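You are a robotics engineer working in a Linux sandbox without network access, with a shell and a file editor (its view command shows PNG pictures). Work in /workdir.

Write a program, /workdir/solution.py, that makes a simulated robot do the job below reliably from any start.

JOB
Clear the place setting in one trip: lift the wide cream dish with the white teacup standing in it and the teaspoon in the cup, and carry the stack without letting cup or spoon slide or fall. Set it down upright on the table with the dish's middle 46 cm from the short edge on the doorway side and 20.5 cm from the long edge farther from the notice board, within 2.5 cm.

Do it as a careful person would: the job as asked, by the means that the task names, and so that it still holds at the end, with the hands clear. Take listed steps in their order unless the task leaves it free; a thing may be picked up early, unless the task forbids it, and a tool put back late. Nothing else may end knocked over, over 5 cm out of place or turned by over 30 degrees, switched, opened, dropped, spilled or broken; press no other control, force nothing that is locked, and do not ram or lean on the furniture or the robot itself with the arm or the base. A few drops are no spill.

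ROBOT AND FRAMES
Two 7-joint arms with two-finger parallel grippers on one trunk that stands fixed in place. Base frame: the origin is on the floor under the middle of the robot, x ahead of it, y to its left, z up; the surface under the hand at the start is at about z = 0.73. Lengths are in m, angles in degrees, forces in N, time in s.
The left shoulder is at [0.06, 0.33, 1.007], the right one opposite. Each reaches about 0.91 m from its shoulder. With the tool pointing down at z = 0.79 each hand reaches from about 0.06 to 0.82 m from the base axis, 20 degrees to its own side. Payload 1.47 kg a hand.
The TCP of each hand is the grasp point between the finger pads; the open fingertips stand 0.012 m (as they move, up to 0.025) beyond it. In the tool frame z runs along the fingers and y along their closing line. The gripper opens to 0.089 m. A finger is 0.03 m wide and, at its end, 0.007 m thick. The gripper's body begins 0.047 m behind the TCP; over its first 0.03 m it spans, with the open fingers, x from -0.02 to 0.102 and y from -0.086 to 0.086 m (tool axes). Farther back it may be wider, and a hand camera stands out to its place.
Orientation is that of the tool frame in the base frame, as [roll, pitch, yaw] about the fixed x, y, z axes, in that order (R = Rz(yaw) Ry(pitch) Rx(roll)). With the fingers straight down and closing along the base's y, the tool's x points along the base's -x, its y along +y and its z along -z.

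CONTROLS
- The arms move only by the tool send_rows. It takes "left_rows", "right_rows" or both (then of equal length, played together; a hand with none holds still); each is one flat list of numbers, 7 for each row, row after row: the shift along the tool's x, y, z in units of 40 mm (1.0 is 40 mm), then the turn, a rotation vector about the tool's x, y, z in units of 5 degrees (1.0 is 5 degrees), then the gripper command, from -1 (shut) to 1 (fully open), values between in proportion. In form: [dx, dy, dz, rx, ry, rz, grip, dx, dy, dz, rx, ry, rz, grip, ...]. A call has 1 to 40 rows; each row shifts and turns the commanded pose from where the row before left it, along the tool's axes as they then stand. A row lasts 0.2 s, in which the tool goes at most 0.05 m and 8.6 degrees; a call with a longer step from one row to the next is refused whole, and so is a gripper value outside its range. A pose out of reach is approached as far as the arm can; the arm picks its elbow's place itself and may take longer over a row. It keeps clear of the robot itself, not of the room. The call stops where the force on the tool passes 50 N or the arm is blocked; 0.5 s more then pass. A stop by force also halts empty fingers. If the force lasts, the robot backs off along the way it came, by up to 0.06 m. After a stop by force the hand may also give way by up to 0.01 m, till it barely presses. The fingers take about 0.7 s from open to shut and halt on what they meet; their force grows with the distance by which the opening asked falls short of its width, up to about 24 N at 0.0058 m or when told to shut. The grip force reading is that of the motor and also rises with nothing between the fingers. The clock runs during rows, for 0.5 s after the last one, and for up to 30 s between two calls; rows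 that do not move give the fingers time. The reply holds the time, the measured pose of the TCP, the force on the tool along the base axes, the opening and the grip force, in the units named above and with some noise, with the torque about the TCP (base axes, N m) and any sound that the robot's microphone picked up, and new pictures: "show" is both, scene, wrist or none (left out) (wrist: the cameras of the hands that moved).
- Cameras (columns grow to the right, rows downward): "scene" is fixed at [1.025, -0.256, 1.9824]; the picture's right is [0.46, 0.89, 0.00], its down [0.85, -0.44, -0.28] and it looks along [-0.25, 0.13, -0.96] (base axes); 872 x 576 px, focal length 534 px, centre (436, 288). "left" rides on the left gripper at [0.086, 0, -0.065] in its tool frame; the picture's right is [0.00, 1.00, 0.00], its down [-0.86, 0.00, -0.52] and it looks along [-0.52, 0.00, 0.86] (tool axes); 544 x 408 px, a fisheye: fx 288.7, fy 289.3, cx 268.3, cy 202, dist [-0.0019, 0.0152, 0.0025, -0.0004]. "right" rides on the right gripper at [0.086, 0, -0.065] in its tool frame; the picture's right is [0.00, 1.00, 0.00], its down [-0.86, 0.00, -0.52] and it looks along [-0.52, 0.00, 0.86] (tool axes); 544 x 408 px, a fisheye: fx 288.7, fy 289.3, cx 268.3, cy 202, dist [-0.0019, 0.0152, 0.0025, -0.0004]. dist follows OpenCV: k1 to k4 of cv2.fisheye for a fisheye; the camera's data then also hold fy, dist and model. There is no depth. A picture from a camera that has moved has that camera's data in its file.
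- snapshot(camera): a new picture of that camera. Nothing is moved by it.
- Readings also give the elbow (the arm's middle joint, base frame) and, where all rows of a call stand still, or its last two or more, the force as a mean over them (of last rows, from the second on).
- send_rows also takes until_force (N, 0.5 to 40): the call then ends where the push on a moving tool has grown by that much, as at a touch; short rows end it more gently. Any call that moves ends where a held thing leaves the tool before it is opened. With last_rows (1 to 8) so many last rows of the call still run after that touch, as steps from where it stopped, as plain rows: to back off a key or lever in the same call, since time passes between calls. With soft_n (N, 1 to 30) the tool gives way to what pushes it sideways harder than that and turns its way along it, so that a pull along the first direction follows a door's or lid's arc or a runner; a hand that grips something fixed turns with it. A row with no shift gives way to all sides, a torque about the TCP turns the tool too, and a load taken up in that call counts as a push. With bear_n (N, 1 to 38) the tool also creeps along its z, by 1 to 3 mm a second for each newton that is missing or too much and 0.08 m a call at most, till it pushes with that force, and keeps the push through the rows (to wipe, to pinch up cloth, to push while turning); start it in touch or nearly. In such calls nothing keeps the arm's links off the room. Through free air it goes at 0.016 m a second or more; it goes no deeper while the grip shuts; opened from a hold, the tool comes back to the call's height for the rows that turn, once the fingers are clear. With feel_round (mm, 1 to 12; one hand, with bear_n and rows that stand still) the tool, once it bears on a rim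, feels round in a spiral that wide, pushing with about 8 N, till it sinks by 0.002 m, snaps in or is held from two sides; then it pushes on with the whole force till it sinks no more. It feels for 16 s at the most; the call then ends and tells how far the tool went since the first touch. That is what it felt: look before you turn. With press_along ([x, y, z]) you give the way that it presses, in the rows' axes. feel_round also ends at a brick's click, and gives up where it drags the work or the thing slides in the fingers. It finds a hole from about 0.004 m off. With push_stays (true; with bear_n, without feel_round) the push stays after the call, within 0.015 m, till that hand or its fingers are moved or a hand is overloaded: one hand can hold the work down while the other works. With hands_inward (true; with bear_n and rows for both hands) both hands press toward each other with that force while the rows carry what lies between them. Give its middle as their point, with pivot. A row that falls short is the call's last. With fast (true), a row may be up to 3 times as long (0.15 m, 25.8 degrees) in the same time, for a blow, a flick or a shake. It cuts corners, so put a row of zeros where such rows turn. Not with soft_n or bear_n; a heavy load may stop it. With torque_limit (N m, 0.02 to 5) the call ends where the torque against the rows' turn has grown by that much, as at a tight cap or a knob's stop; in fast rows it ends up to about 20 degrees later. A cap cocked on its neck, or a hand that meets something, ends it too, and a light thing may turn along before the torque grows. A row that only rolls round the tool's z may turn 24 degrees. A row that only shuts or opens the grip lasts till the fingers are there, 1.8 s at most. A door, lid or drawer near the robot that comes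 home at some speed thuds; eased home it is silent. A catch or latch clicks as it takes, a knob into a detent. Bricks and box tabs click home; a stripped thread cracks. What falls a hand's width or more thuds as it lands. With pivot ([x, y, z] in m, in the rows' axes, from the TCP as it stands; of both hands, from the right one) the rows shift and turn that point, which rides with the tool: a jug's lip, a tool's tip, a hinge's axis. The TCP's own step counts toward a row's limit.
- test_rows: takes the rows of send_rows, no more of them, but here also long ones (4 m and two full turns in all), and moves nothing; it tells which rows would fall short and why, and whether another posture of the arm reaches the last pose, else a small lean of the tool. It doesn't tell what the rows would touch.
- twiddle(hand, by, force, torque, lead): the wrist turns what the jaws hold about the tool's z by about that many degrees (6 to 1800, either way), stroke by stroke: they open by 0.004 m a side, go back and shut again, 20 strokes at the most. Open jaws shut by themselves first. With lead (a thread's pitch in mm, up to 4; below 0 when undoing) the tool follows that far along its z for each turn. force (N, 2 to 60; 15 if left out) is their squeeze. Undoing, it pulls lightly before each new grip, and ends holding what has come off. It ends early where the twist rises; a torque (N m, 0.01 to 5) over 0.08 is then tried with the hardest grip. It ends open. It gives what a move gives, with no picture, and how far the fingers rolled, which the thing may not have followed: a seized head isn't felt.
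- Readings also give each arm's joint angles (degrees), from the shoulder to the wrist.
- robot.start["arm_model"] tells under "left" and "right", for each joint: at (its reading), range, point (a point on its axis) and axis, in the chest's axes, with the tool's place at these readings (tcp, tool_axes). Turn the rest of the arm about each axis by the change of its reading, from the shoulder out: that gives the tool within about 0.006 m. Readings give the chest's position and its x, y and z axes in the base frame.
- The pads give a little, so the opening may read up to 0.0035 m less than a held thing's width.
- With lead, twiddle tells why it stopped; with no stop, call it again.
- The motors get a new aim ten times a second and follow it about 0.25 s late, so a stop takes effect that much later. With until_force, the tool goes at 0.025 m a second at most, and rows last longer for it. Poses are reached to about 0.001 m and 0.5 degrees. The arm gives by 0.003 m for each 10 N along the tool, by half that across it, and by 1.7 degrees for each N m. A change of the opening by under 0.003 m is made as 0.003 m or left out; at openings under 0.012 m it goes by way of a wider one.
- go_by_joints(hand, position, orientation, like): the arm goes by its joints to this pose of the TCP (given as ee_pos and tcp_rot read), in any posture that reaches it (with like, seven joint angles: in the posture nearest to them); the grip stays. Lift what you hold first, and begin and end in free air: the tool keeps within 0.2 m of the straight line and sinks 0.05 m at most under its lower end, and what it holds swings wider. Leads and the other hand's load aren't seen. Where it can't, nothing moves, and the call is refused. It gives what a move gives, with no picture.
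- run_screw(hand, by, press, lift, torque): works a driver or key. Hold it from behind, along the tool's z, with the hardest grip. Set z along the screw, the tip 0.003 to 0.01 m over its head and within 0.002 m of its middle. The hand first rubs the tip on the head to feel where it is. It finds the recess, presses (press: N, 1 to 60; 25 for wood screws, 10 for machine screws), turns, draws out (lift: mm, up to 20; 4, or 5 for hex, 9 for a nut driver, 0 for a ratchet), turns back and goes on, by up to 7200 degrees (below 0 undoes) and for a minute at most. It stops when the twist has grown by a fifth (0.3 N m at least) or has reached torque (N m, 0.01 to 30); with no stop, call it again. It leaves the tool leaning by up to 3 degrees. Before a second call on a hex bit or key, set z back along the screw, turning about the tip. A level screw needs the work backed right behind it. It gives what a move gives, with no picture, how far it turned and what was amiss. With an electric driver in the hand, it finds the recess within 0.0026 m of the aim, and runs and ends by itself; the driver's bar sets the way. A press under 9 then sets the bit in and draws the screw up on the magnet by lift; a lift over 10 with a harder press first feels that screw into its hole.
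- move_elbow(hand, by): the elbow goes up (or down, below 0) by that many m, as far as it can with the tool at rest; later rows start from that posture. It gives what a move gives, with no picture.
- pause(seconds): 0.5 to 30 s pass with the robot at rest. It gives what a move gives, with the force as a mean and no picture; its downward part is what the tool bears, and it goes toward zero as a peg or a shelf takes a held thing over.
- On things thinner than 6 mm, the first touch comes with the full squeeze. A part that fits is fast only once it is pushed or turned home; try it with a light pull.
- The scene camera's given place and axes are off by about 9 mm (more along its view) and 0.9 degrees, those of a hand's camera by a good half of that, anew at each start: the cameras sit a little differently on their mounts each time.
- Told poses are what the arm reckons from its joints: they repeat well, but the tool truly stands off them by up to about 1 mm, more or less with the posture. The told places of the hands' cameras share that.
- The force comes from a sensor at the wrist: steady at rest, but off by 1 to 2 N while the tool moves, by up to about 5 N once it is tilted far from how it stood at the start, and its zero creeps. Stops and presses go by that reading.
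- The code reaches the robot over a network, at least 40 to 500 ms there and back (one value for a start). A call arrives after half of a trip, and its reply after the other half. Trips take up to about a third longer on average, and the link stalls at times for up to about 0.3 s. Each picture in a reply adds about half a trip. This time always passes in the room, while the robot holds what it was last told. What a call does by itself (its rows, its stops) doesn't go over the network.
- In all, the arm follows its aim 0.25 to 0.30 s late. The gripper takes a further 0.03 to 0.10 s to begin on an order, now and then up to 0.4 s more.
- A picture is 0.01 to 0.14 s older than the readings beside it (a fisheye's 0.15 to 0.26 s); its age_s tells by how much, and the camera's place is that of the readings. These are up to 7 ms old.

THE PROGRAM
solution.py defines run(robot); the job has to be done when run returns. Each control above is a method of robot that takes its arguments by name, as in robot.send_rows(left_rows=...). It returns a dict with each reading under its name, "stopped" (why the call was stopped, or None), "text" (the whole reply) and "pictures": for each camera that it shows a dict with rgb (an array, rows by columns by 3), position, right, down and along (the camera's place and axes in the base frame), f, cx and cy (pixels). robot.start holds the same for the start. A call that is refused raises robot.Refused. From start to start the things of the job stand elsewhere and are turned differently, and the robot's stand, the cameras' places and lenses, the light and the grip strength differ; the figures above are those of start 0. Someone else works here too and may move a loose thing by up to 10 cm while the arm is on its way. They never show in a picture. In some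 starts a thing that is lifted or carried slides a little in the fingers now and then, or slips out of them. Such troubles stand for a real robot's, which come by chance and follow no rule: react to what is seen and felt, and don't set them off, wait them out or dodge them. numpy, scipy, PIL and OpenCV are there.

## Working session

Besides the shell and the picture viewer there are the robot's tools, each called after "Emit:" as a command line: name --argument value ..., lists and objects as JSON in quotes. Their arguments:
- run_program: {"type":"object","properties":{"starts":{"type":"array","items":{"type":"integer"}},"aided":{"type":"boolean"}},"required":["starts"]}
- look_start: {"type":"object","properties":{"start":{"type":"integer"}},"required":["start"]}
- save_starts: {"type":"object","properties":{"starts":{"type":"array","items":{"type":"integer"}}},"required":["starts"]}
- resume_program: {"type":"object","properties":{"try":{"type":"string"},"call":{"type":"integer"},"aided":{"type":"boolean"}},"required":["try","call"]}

Start 0 reads:
time_s: 0.0
left_ee_pos: [0.4232, 0.1878, 1.0058]
left_tcp_rot: [-180.0, 0.0, -180.0]
left_wrist_force: [0.0, 0.0, 0.0]
left_wrist_torque: [0.0, 0.0, 0.0]
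left_grip_width: 0.0888
left_grip_force: 0.1
left_joint angles: [38.4, -17.3, -15.2, 127.6, -4.8, 69.3, -154.4]
left_elbow: [0.0379, 0.3649, 1.3021]
right_ee_pos: [0.5829, -0.2575, 0.996]
right_tcp_rot: [-180.0, 0.1, 179.9]
right_wrist_force: [0.0, 0.0, 0.0]
right_wrist_torque: [0.0, 0.0, 0.0]
right_grip_width: 0.0888
right_grip_force: 0.0
right_joint angles: [-56.8, 39.0, 86.0, 97.3, -39.4, 81.7, -145.2]
right_elbow: [0.2059, -0.4577, 1.2321]
chest position: [0.0002, 0.0, 1.0068]
chest axes: [[1.0, -0.0002, 0.0], [0.0002, 1.0, 0.0], [0.0, 0.0, 1.0]]
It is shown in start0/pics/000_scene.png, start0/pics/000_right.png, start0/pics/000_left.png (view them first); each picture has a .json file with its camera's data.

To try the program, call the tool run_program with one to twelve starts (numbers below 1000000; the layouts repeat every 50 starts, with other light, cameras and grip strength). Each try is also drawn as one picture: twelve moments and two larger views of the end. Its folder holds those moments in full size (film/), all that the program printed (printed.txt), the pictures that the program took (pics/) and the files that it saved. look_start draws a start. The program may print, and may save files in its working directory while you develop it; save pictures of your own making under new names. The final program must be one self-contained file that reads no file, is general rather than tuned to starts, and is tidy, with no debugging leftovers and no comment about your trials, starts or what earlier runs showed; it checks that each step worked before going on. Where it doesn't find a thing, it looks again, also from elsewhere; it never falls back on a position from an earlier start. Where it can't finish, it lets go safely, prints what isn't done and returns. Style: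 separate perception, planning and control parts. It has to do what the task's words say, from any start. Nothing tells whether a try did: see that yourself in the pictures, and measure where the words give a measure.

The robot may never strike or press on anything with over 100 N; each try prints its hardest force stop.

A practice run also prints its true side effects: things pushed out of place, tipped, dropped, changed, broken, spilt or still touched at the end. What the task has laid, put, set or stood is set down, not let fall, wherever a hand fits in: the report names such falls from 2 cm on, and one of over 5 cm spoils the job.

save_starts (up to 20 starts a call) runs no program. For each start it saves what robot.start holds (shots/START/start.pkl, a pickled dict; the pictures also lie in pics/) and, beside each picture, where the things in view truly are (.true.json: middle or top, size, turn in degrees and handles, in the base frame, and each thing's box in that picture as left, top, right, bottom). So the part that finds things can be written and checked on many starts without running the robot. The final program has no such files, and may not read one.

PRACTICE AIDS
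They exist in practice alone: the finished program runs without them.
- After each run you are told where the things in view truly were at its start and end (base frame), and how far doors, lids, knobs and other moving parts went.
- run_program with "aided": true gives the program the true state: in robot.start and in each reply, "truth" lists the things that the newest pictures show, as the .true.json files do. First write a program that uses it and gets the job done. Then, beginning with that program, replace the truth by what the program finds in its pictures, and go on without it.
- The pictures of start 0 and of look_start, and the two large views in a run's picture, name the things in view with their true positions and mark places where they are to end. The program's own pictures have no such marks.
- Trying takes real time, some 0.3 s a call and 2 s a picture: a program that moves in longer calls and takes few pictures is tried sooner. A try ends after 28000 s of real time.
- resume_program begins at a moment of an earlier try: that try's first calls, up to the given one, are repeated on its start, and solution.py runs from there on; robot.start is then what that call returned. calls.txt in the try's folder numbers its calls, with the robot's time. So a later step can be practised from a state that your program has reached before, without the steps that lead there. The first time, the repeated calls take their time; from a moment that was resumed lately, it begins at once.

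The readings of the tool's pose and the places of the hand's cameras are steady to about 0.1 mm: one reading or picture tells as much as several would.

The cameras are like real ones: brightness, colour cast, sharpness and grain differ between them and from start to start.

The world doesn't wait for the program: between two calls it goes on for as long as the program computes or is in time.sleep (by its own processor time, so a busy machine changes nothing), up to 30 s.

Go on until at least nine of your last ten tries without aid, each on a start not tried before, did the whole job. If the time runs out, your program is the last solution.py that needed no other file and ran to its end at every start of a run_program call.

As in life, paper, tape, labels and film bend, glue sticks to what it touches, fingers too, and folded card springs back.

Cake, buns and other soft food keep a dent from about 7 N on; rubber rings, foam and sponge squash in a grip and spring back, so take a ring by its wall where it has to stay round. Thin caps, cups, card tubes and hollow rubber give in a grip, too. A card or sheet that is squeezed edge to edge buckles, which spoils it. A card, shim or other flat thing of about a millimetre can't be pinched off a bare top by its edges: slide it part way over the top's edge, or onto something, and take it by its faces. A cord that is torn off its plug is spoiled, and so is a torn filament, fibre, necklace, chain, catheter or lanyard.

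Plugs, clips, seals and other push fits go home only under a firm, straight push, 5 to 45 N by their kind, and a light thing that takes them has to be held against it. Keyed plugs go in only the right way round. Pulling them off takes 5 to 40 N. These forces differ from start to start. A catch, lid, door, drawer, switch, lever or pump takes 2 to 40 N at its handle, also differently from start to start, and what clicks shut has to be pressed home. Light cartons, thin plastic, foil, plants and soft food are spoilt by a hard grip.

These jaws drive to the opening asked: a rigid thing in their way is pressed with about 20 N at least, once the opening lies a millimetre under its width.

```bash
cd /workdir; ls -laR . | head -50; cat start0/pics/*.json; nproc; free -g; python3 -c "import cv2, scipy, numpy; print(cv2.__version__, scipy.__version__, numpy.__version__)"; pip list 2>/dev/null
```

```text
.:
total 16
drwxr-xr-x  4 agent agent 4096 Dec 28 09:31 .
drwxr-xr-x 22 root  root  4096 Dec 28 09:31 ..
drwxr-xr-x  2 agent agent 4096 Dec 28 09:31 pics
drwxr-xr-x  3 agent agent 4096 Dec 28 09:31 start0

./pics:
total 8
drwxr-xr-x 2 agent agent 4096 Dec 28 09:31 .
drwxr-xr-x 4 agent agent 4096 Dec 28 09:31 ..

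./start0:
total 12
drwxr-xr-x 3 agent agent 4096 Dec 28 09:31 .
drwxr-xr-x 4 agent agent 4096 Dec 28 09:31 ..
drwxr-xr-x 2 agent agent 4096 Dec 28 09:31 pics

./start0/pics:
total 1184
drwxr-xr-x 2 agent agent   4096 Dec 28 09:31 .
drwxr-xr-x 3 agent agent   4096 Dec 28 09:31 ..
-rw-r--r-- 1 agent agent    270 Jan  1  1970 000_left.json
-rw-r--r-- 1 agent agent 330060 Jan  1  1970 000_left.png
-rw-r--r-- 1 agent agent    272 Jan  1  1970 000_right.json
-rw-r--r-- 1 agent agent 289261 Jan  1  1970 000_right.png
-rw-r--r-- 1 agent agent    195 Jan  1  1970 000_scene.json
-rw-r--r-- 1 agent agent 566781 Jan  1  1970 000_scene.png
{"position": [0.3363, 0.1873, 1.0704], "right": [0.0005, 1.0, 0.0025], "down": [0.8554, -0.0018, 0.518], "along": [0.518, 0.0018, -0.8554], "f": 288.7, "cx": 268.3, "cy": 202.0, "fy": 289.3, "dist": [-0.0019, 0.0152, 0.0025, -0.0004], "model": "fisheye", "age_s": 0.197}{"position": [0.4963, -0.2583, 1.0596], "right": [0.001, 1.0, 0.0023], "down": [0.8551, -0.0021, 0.5186], "along": [0.5186, 0.0014, -0.8551], "f": 288.7, "cx": 268.3, "cy": 202.0, "fy": 289.3, "dist": [-0.0019, 0.0152, 0.0025, -0.0004], "model": "fisheye", "age_s": 0.227}{"position": [1.025, -0.256, 1.9824], "right": [0.4605, 0.8877, 0.0], "down": [0.8521, -0.442, -0.2804], "along": [-0.2489, 0.1291, -0.9599], "f": 534.2, "cx": 436.0, "cy": 288.0, "age_s": 0.126}2
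               total        used        free      shared  buff/cache   available
Mem:               3           0           3           0           0           3
Swap:              0           0           0
4.12.0 1.16.1 2.3.5
```

View /workdir/start0/pics/000_scene.png

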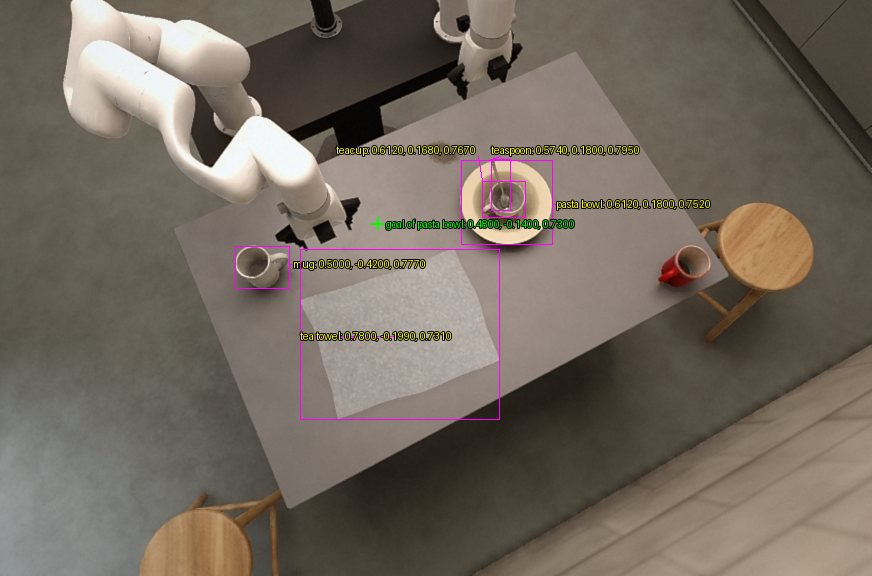

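View /workdir/start0/pics/000_right.png

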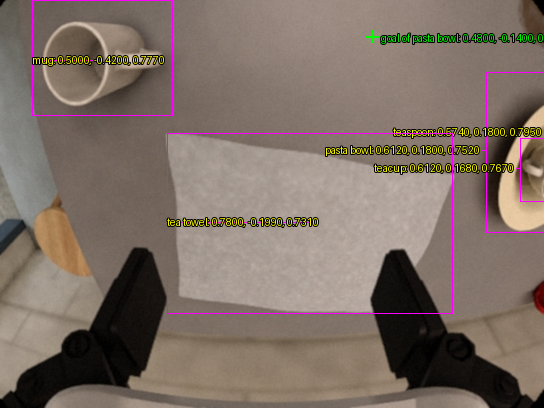

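View /workdir/start0/pics/000_left.png

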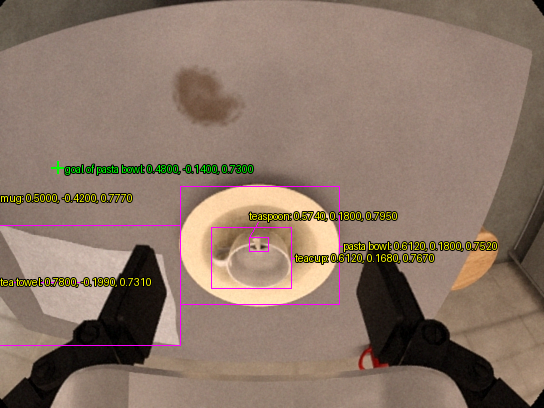

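Emit:
save_starts --starts '[0,1,2,3,4,5,6,7,8,9,10,11,12,13,14,15,16,17,18,19]'

```text
shots/0: start.pkl, pics/000_scene.true.json, pics/000_right.true.json, pics/000_left.true.json
shots/1: start.pkl, pics/000_scene.true.json, pics/000_right.true.json, pics/000_left.true.json
shots/2: start.pkl, pics/000_scene.true.json, pics/000_right.true.json, pics/000_left.true.json
shots/3: start.pkl, pics/000_scene.true.json, pics/000_right.true.json, pics/000_left.true.json
shots/4: start.pkl, pics/000_scene.true.json, pics/000_right.true.json, pics/000_left.true.json
shots/5: start.pkl, pics/000_scene.true.json, pics/000_right.true.json, pics/000_left.true.json
shots/6: start.pkl, pics/000_scene.true.json, pics/000_right.true.json, pics/000_left.true.json
shots/7: start.pkl, pics/000_scene.true.json, pics/000_right.true.json, pics/000_left.true.json
shots/8: start.pkl, pics/000_scene.true.json, pics/000_right.true.json, pics/000_left.true.json
shots/9: start.pkl, pics/000_scene.true.json, pics/000_right.true.json, pics/000_left.true.json
shots/10: start.pkl, pics/000_scene.true.json, pics/000_right.true.json, pics/000_left.true.json
shots/11: start.pkl, pics/000_scene.true.json, pics/000_right.true.json, pics/000_left.true.json
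shots/12: start.pkl, pics/000_scene.true.json, pics/000_right.true.json, pics/000_left.true.json
shots/13: start.pkl, pics/000_scene.true.json, pics/000_right.true.json, pics/000_left.true.json
shots/14: start.pkl, pics/000_scene.true.json, pics/000_right.true.json, pics/000_left.true.json
shots/15: start.pkl, pics/000_scene.true.json, pics/000_right.true.json, pics/000_left.true.json
shots/16: start.pkl, pics/000_scene.true.json, pics/000_right.true.json, pics/000_left.true.json
shots/17: start.pkl, pics/000_scene.true.json, pics/000_right.true.json, pics/000_left.true.json
shots/18: start.pkl, pics/000_scene.true.json, pics/000_right.true.json, pics/000_left.true.json
shots/19: start.pkl, pics/000_scene.true.json, pics/000_right.true.json, pics/000_left.true.json
```

```bash
cd /workdir; ls -R shots/0; cat shots/0/pics/000_scene.true.json; echo; python3 -c "
import pickle
s=pickle.load(open('shots/0/start.pkl','rb'))
for k,v in s.items():
    if k=='pictures':
        for c,p in v.items(): print(c,{a:(b if a!='rgb' else b.shape) for a,b in p.items()})
    else: print(repr(k),v)
"
```

```text
shots/0:
pics
start.pkl

shots/0/pics:
000_left.json
000_left.png
000_left.true.json
000_right.json
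000_right.png
000_right.true.json
000_scene.json
000_scene.png
000_scene.true.json
{"time_s": 0.0, "things": [{"name": "pasta bowl", "centre": [0.612, 0.18, 0.752], "size": [0.23, 0.226, 0.045], "yaw": -90.0, "tilt": 0, "foot_top_z": [0.73, 0.775], "box": [461, 160, 552, 244]}, {"name": "canteen table top", "top": [0.655, 0.0, 0.73], "size": [1.184, 0.734], "yaw": -90.0}, {"name": "teaspoon", "centre": [0.574, 0.18, 0.795], "size": [0.14, 0.029, 0.014], "yaw": 0.0, "tilt": 48, "foot_top_z": [0.738, 0.851], "handles": [[0.561, 0.18, 0.809]], "box": [491, 159, 510, 210]}, {"name": "mug", "centre": [0.5, -0.42, 0.777], "size": [0.116, 0.078, 0.095], "yaw": 82.0, "tilt": 0, "foot_top_z": [0.73, 0.825], "handles": [[0.507, -0.367, 0.785]], "box": [235, 246, 289, 288]}, {"name": "teacup", "centre": [0.612, 0.168, 0.767], "size": [0.112, 0.086, 0.062], "yaw": -90.0, "tilt": 0, "foot_top_z": [0.736, 0.798], "handles": [[0.612, 0.115, 0.777]], "box": [482, 181, 525, 217]}, {"name": "tea towel", "centre": [0.78, -0.199, 0.731], "corners": [[0.951, -0.021, 0.731], [0.652, 0.013, 0.731], [0.601, -0.386, 0.731], [0.901, -0.421, 0.731]], "top_z": 0.733, "own_corners": [[0.601, -0.386, 0.731], [0.901, -0.421, 0.731], [0.951, -0.021, 0.731], [0.652, 0.013, 0.731]], "lies_open": 1.0, "box": [300, 249, 499, 419]}]}
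'stopped' None
'text' time_s: 0.0
left_ee_pos: [0.4232, 0.1878, 1.0058]
left_tcp_rot: [-180.0, 0.0, -180.0]
left_wrist_force: [0.0, 0.0, 0.0]
left_wrist_torque: [0.0, 0.0, 0.0]
left_grip_width: 0.0888
left_grip_force: 0.1
left_joint angles: [38.4, -17.3, -15.2, 127.6, -4.8, 69.3, -154.4]
left_elbow: [0.0379, 0.3649, 1.3021]
right_ee_pos: [0.5829, -0.2575, 0.996]
right_tcp_rot: [-180.0, 0.1, 179.9]
right_wrist_force: [0.0, 0.0, 0.0]
right_wrist_torque: [0.0, 0.0, 0.0]
right_grip_width: 0.0888
right_grip_force: 0.0
right_joint angles: [-56.8, 39.0, 86.0, 97.3, -39.4, 81.7, -145.2]
right_elbow: [0.2059, -0.4577, 1.2321]
chest position: [0.0002, 0.0, 1.0068]
chest axes: [[1.0, -0.0002, 0.0], [0.0002, 1.0, 0.0], [0.0, 0.0, 1.0]]
'time_s' 0.0
'left_ee_pos' [0.4232, 0.1878, 1.0058]
'left_tcp_rot' [-180.0, 0.0, -180.0]
'left_wrist_force' [0.0, 0.0, 0.0]
'left_wrist_torque' [0.0, 0.0, 0.0]
'left_grip_width' 0.0888
'left_grip_force' 0.1
'left_joint angles' [38.4, -17.3, -15.2, 127.6, -4.8, 69.3, -154.4]
'left_elbow' [0.0379, 0.3649, 1.3021]
'right_ee_pos' [0.5829, -0.2575, 0.996]
'right_tcp_rot' [-180.0, 0.1, 179.9]
'right_wrist_force' [0.0, 0.0, 0.0]
'right_wrist_torque' [0.0, 0.0, 0.0]
'right_grip_width' 0.0888
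'right_grip_force' 0.0
'right_joint angles' [-56.8, 39.0, 86.0, 97.3, -39.4, 81.7, -145.2]
'right_elbow' [0.2059, -0.4577, 1.2321]
'chest position' [0.0002, 0.0, 1.0068]
'chest axes' [[1.0, -0.0002, 0.0], [0.0002, 1.0, 0.0], [0.0, 0.0, 1.0]]
scene {'position': array([ 1.025 , -0.256 ,  1.9824]), 'right': array([0.4605, 0.8877, 0.    ]), 'down': array([ 0.8521, -0.442 , -0.2804]), 'along': array([-0.2489,  0.1291, -0.9599]), 'f': 534.2, 'cx': 436.0, 'cy': 288.0, 'age_s': 0.126, 'rgb': (576, 872, 3)}
right {'position': array([ 0.4963, -0.2583,  1.0596]), 'right': array([0.001 , 1.    , 0.0023]), 'down': array([ 0.8551, -0.0021,  0.5186]), 'along': array([ 0.5186,  0.0014, -0.8551]), 'f': 288.7, 'cx': 268.3, 'cy': 202.0, 'fy': 289.3, 'dist': array([-0.0019,  0.0152,  0.0025, -0.0004]), 'model': 'fisheye', 'age_s': 0.227, 'rgb': (408, 544, 3)}
left {'position': array([0.3363, 0.1873, 1.0704]), 'right': array([5.0e-04, 1.0e+00, 2.5e-03]), 'down': array([ 0.8554, -0.0018,  0.518 ]), 'along': array([ 0.518 ,  0.0018, -0.8554]), 'f': 288.7, 'cx': 268.3, 'cy': 202.0, 'fy': 289.3, 'dist': array([-0.0019,  0.0152,  0.0025, -0.0004]), 'model': 'fisheye', 'age_s': 0.197, 'rgb': (408, 544, 3)}
'arm_model' {'left': {'at': [38.44, -17.33, -15.21, 127.56, -4.83, 69.27, -154.43], 'range': [[-175.0, 175.0], [-116.0, 118.0], [-175.0, 175.0], [-3.0, 181.0], [-175.0, 175.0], [-95.0, 178.0], [-175.0, 175.0]], 'point': [[0.06, 0.33, 0.0], [0.06, 0.33, 0.0], [-0.0084, 0.3843, 0.2797], [0.0381, 0.365, 0.2948], [0.3544, 0.2206, 0.2457], [0.3544, 0.2206, 0.2457], [0.423, 0.1878, 0.1487]], 'axis': [[0.0, 0.0, -1.0], [0.6217, 0.7833, 0.0], [0.2333, -0.1852, -0.9546], [0.4038, 0.9115, -0.0781], [-0.8434, 0.404, 0.3541], [0.4322, 0.9018, 0.0006], [-0.0001, -0.0007, 1.0]], 'slides': [False, False, False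, False, False, False, False], 'tcp': [0.423, 0.1879, -0.0011], 'tool_axes': [[-1.0, 0.0006, -0.0001], [0.0006, 1.0, 0.0007], [0.0001, 0.0007, -1.0]]}, 'right': {'at': [-56.81, 39.05, 85.98, 97.31, -39.42, 81.74, -145.25], 'range': [[-175.0, 175.0], [-116.0, 118.0], [-175.0, 175.0], [-3.0, 181.0], [-175.0, 175.0], [-95.0, 178.0], [-175.0, 175.0]], 'point': [[0.06, -0.33, 0.0], [0.06, -0.33, 0.0], [0.161, -0.4845, 0.2276], [0.2064, -0.4582, 0.2252], [0.5202, -0.3008, 0.2357], [0.5202, -0.3008, 0.2357], [0.5827, -0.2575, 0.1387]], 'axis': [[0.0, 0.0, 1.0], [0.8369, 0.5474, 0.0], [0.3448, -0.5272, 0.7766], [-0.3654, 0.6867, 0.6284], [0.8138, 0.5634, -0.1426], [-0.5693, 0.8222, -0.0001], [0.0009, 0.0005, -1.0]], 'slides': [False, False, False, False, False, False, False], 'tcp': [0.5829, -0.2574, -0.0111], 'tool_axes': [[-1.0, 0.001, -0.0009], [0.001, 1.0, 0.0005], [0.0009, 0.0005, -1.0]]}}
```

```bash
cd /workdir; cat > mont.py <<'E'
import sys,cv2,numpy as np
def mont(files,out,cols=3,scale=0.6,labels=None):
    ims=[]
    for i,f in enumerate(files):
        im=cv2.imread(f) if isinstance(f,str) else f
        im=cv2.resize(im,None,fx=scale,fy=scale,interpolation=cv2.INTER_AREA if scale<1 else cv2.INTER_CUBIC)
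        cv2.putText(im,str(labels[i]) if labels else (f[-28:] if isinstance(f,str) else str(i)),(5,15),0,0.5,(0,255,0),1)
        ims.append(im)
    h=max(i.shape[0] for i in ims);w=max(i.shape[1] for i in ims)
    ims=[cv2.copyMakeBorder(i,0,h-i.shape[0],0,w-i.shape[1],0) for i in ims]
    while len(ims)%cols: ims.append(np.zeros_like(ims[0]))
    cv2.imwrite(out,np.vstack([np.hstack(ims[i:i+cols]) for i in range(0,len(ims),cols)]))
E
mkdir -p v; python3 -c "
from mont import mont
mont([f'shots/{i}/pics/000_scene.png' for i in range(0,9)],'v/a.png',labels=list(range(9)),scale=0.7)
mont([f'shots/{i}/pics/000_scene.png' for i in range(9,20)],'v/b.png',labels=list(range(9,20)),scale=0.7)
import json,pickle
for i in range(20):
    t=json.load(open(f'shots/{i}/pics/000_scene.true.json'))['things']
    s=pickle.load(open(f'shots/{i}/start.pkl','rb'))
    print(i,s['left_ee_pos'],s['right_ee_pos'],s['pictures']['scene']['position'],s['chest position'])
    for x in t: print('    ',x['name'],x.get('centre',x.get('top')),x.get('size'),x.get('yaw'),x.get('tilt'),x.get('handles',''))
"
```

```text
0 [0.4232, 0.1878, 1.0058] [0.5829, -0.2575, 0.996] [ 1.025  -0.256   1.9824] [0.0002, 0.0, 1.0068]
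     pasta bowl [0.612, 0.18, 0.752] [0.23, 0.226, 0.045] -90.0 0 
     canteen table top [0.655, 0.0, 0.73] [1.184, 0.734] -90.0 None 
     teaspoon [0.574, 0.18, 0.795] [0.14, 0.029, 0.014] 0.0 48 [[0.561, 0.18, 0.809]]
     mug [0.5, -0.42, 0.777] [0.116, 0.078, 0.095] 82.0 0 [[0.507, -0.367, 0.785]]
     teacup [0.612, 0.168, 0.767] [0.112, 0.086, 0.062] -90.0 0 [[0.612, 0.115, 0.777]]
     tea towel [0.78, -0.199, 0.731] None None None 
1 [0.4051, 0.2236, 1.0587] [0.4438, -0.1308, 1.0233] [0.9    0.167  2.0763] [-0.0, 0.0001, 1.0069]
     pasta bowl [0.526, 0.23, 0.752] [0.23, 0.226, 0.045] -90.0 0 
     canteen table top [0.755, 0.05, 0.73] [1.184, 0.734] -90.0 None 
     teaspoon [0.489, 0.23, 0.795] [0.14, 0.029, 0.014] 0.0 48 [[0.475, 0.23, 0.809]]
     teacup [0.526, 0.218, 0.767] [0.112, 0.086, 0.062] -90.0 0 [[0.526, 0.165, 0.777]]
     mug [0.6, -0.37, 0.777] [0.116, 0.078, 0.095] 82.0 0 [[0.607, -0.317, 0.785]]
2 [0.4339, 0.1623, 1.0363] [0.4285, -0.174, 1.0195] [0.8101 0.0522 2.0662] [0.0001, -0.0001, 1.0069]
     pasta bowl [0.494, 0.13, 0.752] [0.23, 0.226, 0.045] -90.0 0 
     canteen table top [0.655, -0.05, 0.73] [1.184, 0.734] -90.0 None 
     teaspoon [0.456, 0.13, 0.795] [0.14, 0.029, 0.014] 0.0 48 [[0.443, 0.13, 0.809]]
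     teacup [0.494, 0.118, 0.767] [0.112, 0.086, 0.062] -90.0 0 [[0.494, 0.065, 0.777]]
     mug [0.5, -0.47, 0.777] [0.116, 0.078, 0.095] 82.0 0 [[0.507, -0.417, 0.785]]
3 [0.4802, 0.2341, 1.0096] [0.3726, -0.1202, 1.0766] [0.9475 0.2612 2.0338] [0.0001, -0.0001, 1.007]
     pasta bowl [0.681, 0.18, 0.752] [0.23, 0.226, 0.045] -90.0 0 
     canteen table top [0.755, 0.0, 0.73] [1.184, 0.734] -90.0 None 
     teaspoon [0.643, 0.18, 0.795] [0.14, 0.029, 0.014] 0.0 48 [[0.63, 0.18, 0.809]]
     teacup [0.681, 0.168, 0.767] [0.112, 0.086, 0.062] -90.0 0 [[0.681, 0.115, 0.777]]
4 [0.413, 0.2081, 1.0709] [0.4437, -0.1316, 1.0622] [1.0709 0.0994 2.012 ] [0.0, -0.0001, 1.007]
     pasta bowl [0.686, 0.18, 0.752] [0.23, 0.226, 0.045] -90.0 0 
     canteen table top [0.705, 0.0, 0.73] [1.184, 0.734] -90.0 None 
     teaspoon [0.648, 0.18, 0.795] [0.14, 0.029, 0.014] 0.0 48 [[0.635, 0.18, 0.809]]
     teacup [0.686, 0.168, 0.767] [0.112, 0.086, 0.062] -90.0 0 [[0.686, 0.116, 0.777]]
     mug [0.55, -0.42, 0.777] [0.116, 0.078, 0.095] 82.0 0 [[0.557, -0.367, 0.785]]
5 [0.4097, 0.2152, 1.0555] [0.4331, -0.1629, 1.0084] [ 0.9599 -0.0655  2.0495] [-0.0002, 0.0001, 1.0071]
     pasta bowl [0.641, 0.23, 0.752] [0.23, 0.226, 0.045] -90.0 0 
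     canteen table top [0.705, 0.05, 0.73] [1.184, 0.734] -90.0 None 
     mug [0.55, -0.37, 0.777] [0.116, 0.078, 0.095] 82.0 0 [[0.557, -0.317, 0.785]]
     teaspoon [0.604, 0.23, 0.795] [0.14, 0.029, 0.014] 0.0 48 [[0.59, 0.23, 0.809]]
     teacup [0.641, 0.218, 0.767] [0.112, 0.086, 0.062] -90.0 0 [[0.641, 0.165, 0.777]]
6 [0.4288, 0.1744, 1.0185] [0.5481, -0.27, 0.9996] [ 0.7588 -0.318   2.0537] [0.0001, 0.0001, 1.0071]
     pasta bowl [0.709, 0.13, 0.752] [0.23, 0.226, 0.045] -90.0 0 
     canteen table top [0.755, -0.05, 0.73] [1.184, 0.734] -90.0 None 
     mug [0.6, -0.47, 0.777] [0.116, 0.078, 0.095] 82.0 0 [[0.607, -0.417, 0.785]]
     teaspoon [0.671, 0.13, 0.795] [0.14, 0.029, 0.014] 0.0 48 [[0.658, 0.13, 0.809]]
     teacup [0.709, 0.118, 0.767] [0.112, 0.086, 0.062] -90.0 0 [[0.709, 0.065, 0.777]]
     tea towel [0.88, -0.249, 0.731] None None None 
7 [0.3647, 0.1431, 1.0804] [0.5377, -0.2053, 0.9879] [1.0362 0.1385 2.0022] [-0.0001, -0.0001, 1.0072]
     pasta bowl [0.6, 0.18, 0.752] [0.23, 0.226, 0.045] -90.0 0 
     canteen table top [0.655, 0.0, 0.73] [1.184, 0.734] -90.0 None 
     mug [0.5, -0.42, 0.777] [0.116, 0.078, 0.095] 82.0 0 [[0.507, -0.367, 0.785]]
     tea towel [0.78, -0.199, 0.731] None None None 
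     teaspoon [0.562, 0.18, 0.795] [0.14, 0.029, 0.014] 0.0 48 [[0.549, 0.18, 0.809]]
     teacup [0.6, 0.168, 0.767] [0.112, 0.086, 0.062] -90.0 0 [[0.6, 0.115, 0.777]]
8 [0.4092, 0.2165, 1.0265] [0.4389, -0.1455, 1.0533] [ 0.8873 -0.369   2.0055] [0.0, 0.0001, 1.007]
     pasta bowl [0.548, 0.18, 0.752] [0.23, 0.226, 0.045] -90.0 0 
     canteen table top [0.705, 0.0, 0.73] [1.184, 0.734] -90.0 None 
     teaspoon [0.51, 0.18, 0.795] [0.14, 0.029, 0.014] 0.0 48 [[0.497, 0.18, 0.809]]
     teacup [0.548, 0.168, 0.767] [0.112, 0.086, 0.062] -90.0 0 [[0.548, 0.115, 0.777]]
     mug [0.55, -0.42, 0.777] [0.116, 0.078, 0.095] 82.0 0 [[0.557, -0.367, 0.785]]
9 [0.4434, 0.1304, 1.0196] [0.4124, -0.2099, 1.0845] [ 0.9704 -0.1391  2.0441] [-0.0001, -0.0001, 1.0069]
     pasta bowl [0.531, 0.13, 0.752] [0.23, 0.226, 0.045] -90.0 0 
     canteen table top [0.705, -0.05, 0.73] [1.184, 0.734] -90.0 None 
     teaspoon [0.493, 0.13, 0.795] [0.14, 0.029, 0.014] 0.0 48 [[0.48, 0.13, 0.809]]
     teacup [0.531, 0.118, 0.767] [0.112, 0.086, 0.062] -90.0 0 [[0.531, 0.065, 0.777]]
     mug [0.55, -0.47, 0.777] [0.116, 0.078, 0.095] 82.0 0 [[0.557, -0.417, 0.785]]
10 [0.4151, 0.2038, 1.0557] [0.4454, -0.1262, 0.9777] [ 0.4603 -0.407   2.0061] [-0.0001, 0.0001, 1.0069]
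     pasta bowl [0.55, 0.217, 0.752] [0.23, 0.226, 0.045] -90.0 0 
     canteen table top [0.655, 0.0, 0.73] [1.184, 0.734] -90.0 None 
     teaspoon [0.513, 0.217, 0.795] [0.14, 0.029, 0.014] 0.0 48 [[0.499, 0.217, 0.809]]
     teacup [0.55, 0.205, 0.767] [0.112, 0.086, 0.062] -90.0 0 [[0.55, 0.152, 0.777]]
     mug [0.5, -0.42, 0.777] [0.116, 0.078, 0.095] 82.0 0 [[0.507, -0.367, 0.785]]
     tea towel [0.78, -0.199, 0.731] None None None 
11 [0.4095, 0.2162, 1.0487] [0.4468, -0.1208, 1.0416] [ 0.4353 -0.2586  2.0735] [-0.0001, 0.0, 1.0071]
     pasta bowl [0.387, 0.18, 0.752] [0.23, 0.226, 0.045] -90.0 0 
     canteen table top [0.655, 0.0, 0.73] [1.184, 0.734] -90.0 None 
     teaspoon [0.349, 0.18, 0.795] [0.14, 0.029, 0.014] 0.0 48 [[0.336, 0.18, 0.809]]
     teacup [0.387, 0.168, 0.767] [0.112, 0.086, 0.062] -90.0 0 [[0.387, 0.116, 0.777]]
     mug [0.5, -0.42, 0.777] [0.116, 0.078, 0.095] 82.0 0 [[0.507, -0.367, 0.785]]
12 [0.4069, 0.2203, 1.0853] [0.4401, -0.1436, 1.0106] [0.7226 0.0827 2.0849] [-0.0001, 0.0, 1.007]
     pasta bowl [0.514, 0.18, 0.752] [0.23, 0.226, 0.045] -90.0 0 
     canteen table top [0.705, 0.0, 0.73] [1.184, 0.734] -90.0 None 
     teaspoon [0.476, 0.18, 0.795] [0.14, 0.029, 0.014] 0.0 48 [[0.463, 0.18, 0.809]]
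     teacup [0.514, 0.168, 0.767] [0.112, 0.086, 0.062] -90.0 0 [[0.514, 0.115, 0.777]]
     mug [0.55, -0.42, 0.777] [0.116, 0.078, 0.095] 82.0 0 [[0.557, -0.367, 0.785]]
13 [0.4277, 0.1765, 1.0593] [0.4374, -0.1516, 1.0323] [1.0857 0.0618 2.0415] [-0.0001, 0.0003, 1.0069]
     pasta bowl [0.463, 0.18, 0.752] [0.23, 0.226, 0.045] -90.0 0 
     canteen table top [0.755, 0.0, 0.73] [1.184, 0.734] -90.0 None 
     teaspoon [0.425, 0.18, 0.795] [0.14, 0.029, 0.014] 0.0 48 [[0.412, 0.18, 0.809]]
     teacup [0.463, 0.168, 0.767] [0.112, 0.086, 0.062] -90.0 0 [[0.463, 0.116, 0.777]]
     mug [0.6, -0.42, 0.777] [0.116, 0.078, 0.095] 82.0 0 [[0.607, -0.367, 0.785]]
14 [0.4546, 0.3028, 1.033] [0.4495, -0.1098, 0.9926] [0.471  0.0965 2.0785] [-0.0, -0.0001, 1.0069]
     pasta bowl [0.65, 0.324, 0.752] [0.23, 0.226, 0.045] -90.0 0 
     canteen table top [0.755, 0.05, 0.73] [1.184, 0.734] -90.0 None 
     teaspoon [0.612, 0.324, 0.795] [0.14, 0.029, 0.014] 0.0 48 [[0.599, 0.324, 0.809]]
     teacup [0.65, 0.312, 0.767] [0.112, 0.086, 0.062] -90.0 0 [[0.65, 0.26, 0.777]]
     mug [0.6, -0.37, 0.777] [0.116, 0.078, 0.095] 82.0 0 [[0.607, -0.317, 0.785]]
15 [0.4695, 0.2122, 0.9818] [0.4268, -0.1796, 1.0461] [ 0.4557 -0.0529  2.0963] [-0.0001, 0.0001, 1.0071]
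     pasta bowl [0.443, 0.13, 0.752] [0.23, 0.226, 0.045] -90.0 0 
     canteen table top [0.705, -0.05, 0.73] [1.184, 0.734] -90.0 None 
     teaspoon [0.405, 0.13, 0.795] [0.14, 0.029, 0.014] 0.0 48 [[0.392, 0.13, 0.809]]
     teacup [0.443, 0.118, 0.767] [0.112, 0.086, 0.062] -90.0 0 [[0.443, 0.066, 0.777]]
     mug [0.55, -0.47, 0.777] [0.116, 0.078, 0.095] 82.0 0 [[0.557, -0.417, 0.785]]
     mug [0.793, 0.412, 0.777] [0.116, 0.078, 0.095] -90.0 0 [[0.793, 0.358, 0.785]]
16 [0.4336, 0.1622, 1.0597] [0.4361, -0.1541, 1.0511] [0.7798 0.0038 2.0758] [0.0, 0.0001, 1.0069]
     pasta bowl [0.491, 0.18, 0.752] [0.23, 0.226, 0.045] -90.0 0 
     canteen table top [0.655, 0.0, 0.73] [1.184, 0.734] -90.0 None 
     teaspoon [0.453, 0.18, 0.795] [0.14, 0.029, 0.014] 0.0 48 [[0.44, 0.18, 0.809]]
     teacup [0.491, 0.168, 0.767] [0.112, 0.086, 0.062] -90.0 0 [[0.491, 0.115, 0.777]]
     mug [0.5, -0.42, 0.777] [0.116, 0.078, 0.095] 82.0 0 [[0.507, -0.367, 0.785]]
17 [0.4149, 0.205, 1.0852] [0.4631, -0.1617, 0.9967] [0.8178 0.4482 2.0214] [-0.0, -0.0, 1.0071]
     pasta bowl [0.65, 0.262, 0.752] [0.23, 0.226, 0.045] -90.0 0 
     canteen table top [0.755, 0.05, 0.73] [1.184, 0.734] -90.0 None 
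     mug [0.6, -0.37, 0.777] [0.116, 0.078, 0.095] 82.0 0 [[0.607, -0.317, 0.785]]
     teaspoon [0.613, 0.262, 0.795] [0.14, 0.029, 0.014] 0.0 48 [[0.599, 0.262, 0.809]]
     teacup [0.65, 0.25, 0.767] [0.112, 0.086, 0.062] -90.0 0 [[0.65, 0.197, 0.777]]
18 [0.4269, 0.1786, 1.0386] [0.4071, -0.2209, 1.0714] [0.7864 0.0935 2.0766] [0.0, -0.0001, 1.0069]
     pasta bowl [0.505, 0.13, 0.752] [0.23, 0.226, 0.045] -90.0 0 
     canteen table top [0.705, -0.05, 0.73] [1.184, 0.734] -90.0 None 
     teaspoon [0.467, 0.13, 0.795] [0.14, 0.029, 0.014] 0.0 48 [[0.454, 0.13, 0.809]]
     teacup [0.505, 0.118, 0.767] [0.112, 0.086, 0.062] -90.0 0 [[0.505, 0.065, 0.777]]
     mug [0.55, -0.47, 0.777] [0.116, 0.078, 0.095] 82.0 0 [[0.557, -0.417, 0.785]]
19 [0.4844, 0.2046, 0.9797] [0.436, -0.156, 1.0624] [ 0.9683 -0.045   2.0366] [0.0, -0.0, 1.0068]
     pasta bowl [0.55, 0.241, 0.752] [0.23, 0.226, 0.045] -90.0 0 
     canteen table top [0.655, 0.0, 0.73] [1.184, 0.734] -90.0 None 
     teaspoon [0.513, 0.241, 0.795] [0.14, 0.029, 0.014] 0.0 48 [[0.499, 0.241, 0.809]]
     teacup [0.55, 0.229, 0.767] [0.112, 0.086, 0.062] -90.0 0 [[0.55, 0.176, 0.777]]
     mug [0.5, -0.42, 0.777] [0.116, 0.078, 0.095] 82.0 0 [[0.507, -0.367, 0.785]]
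```

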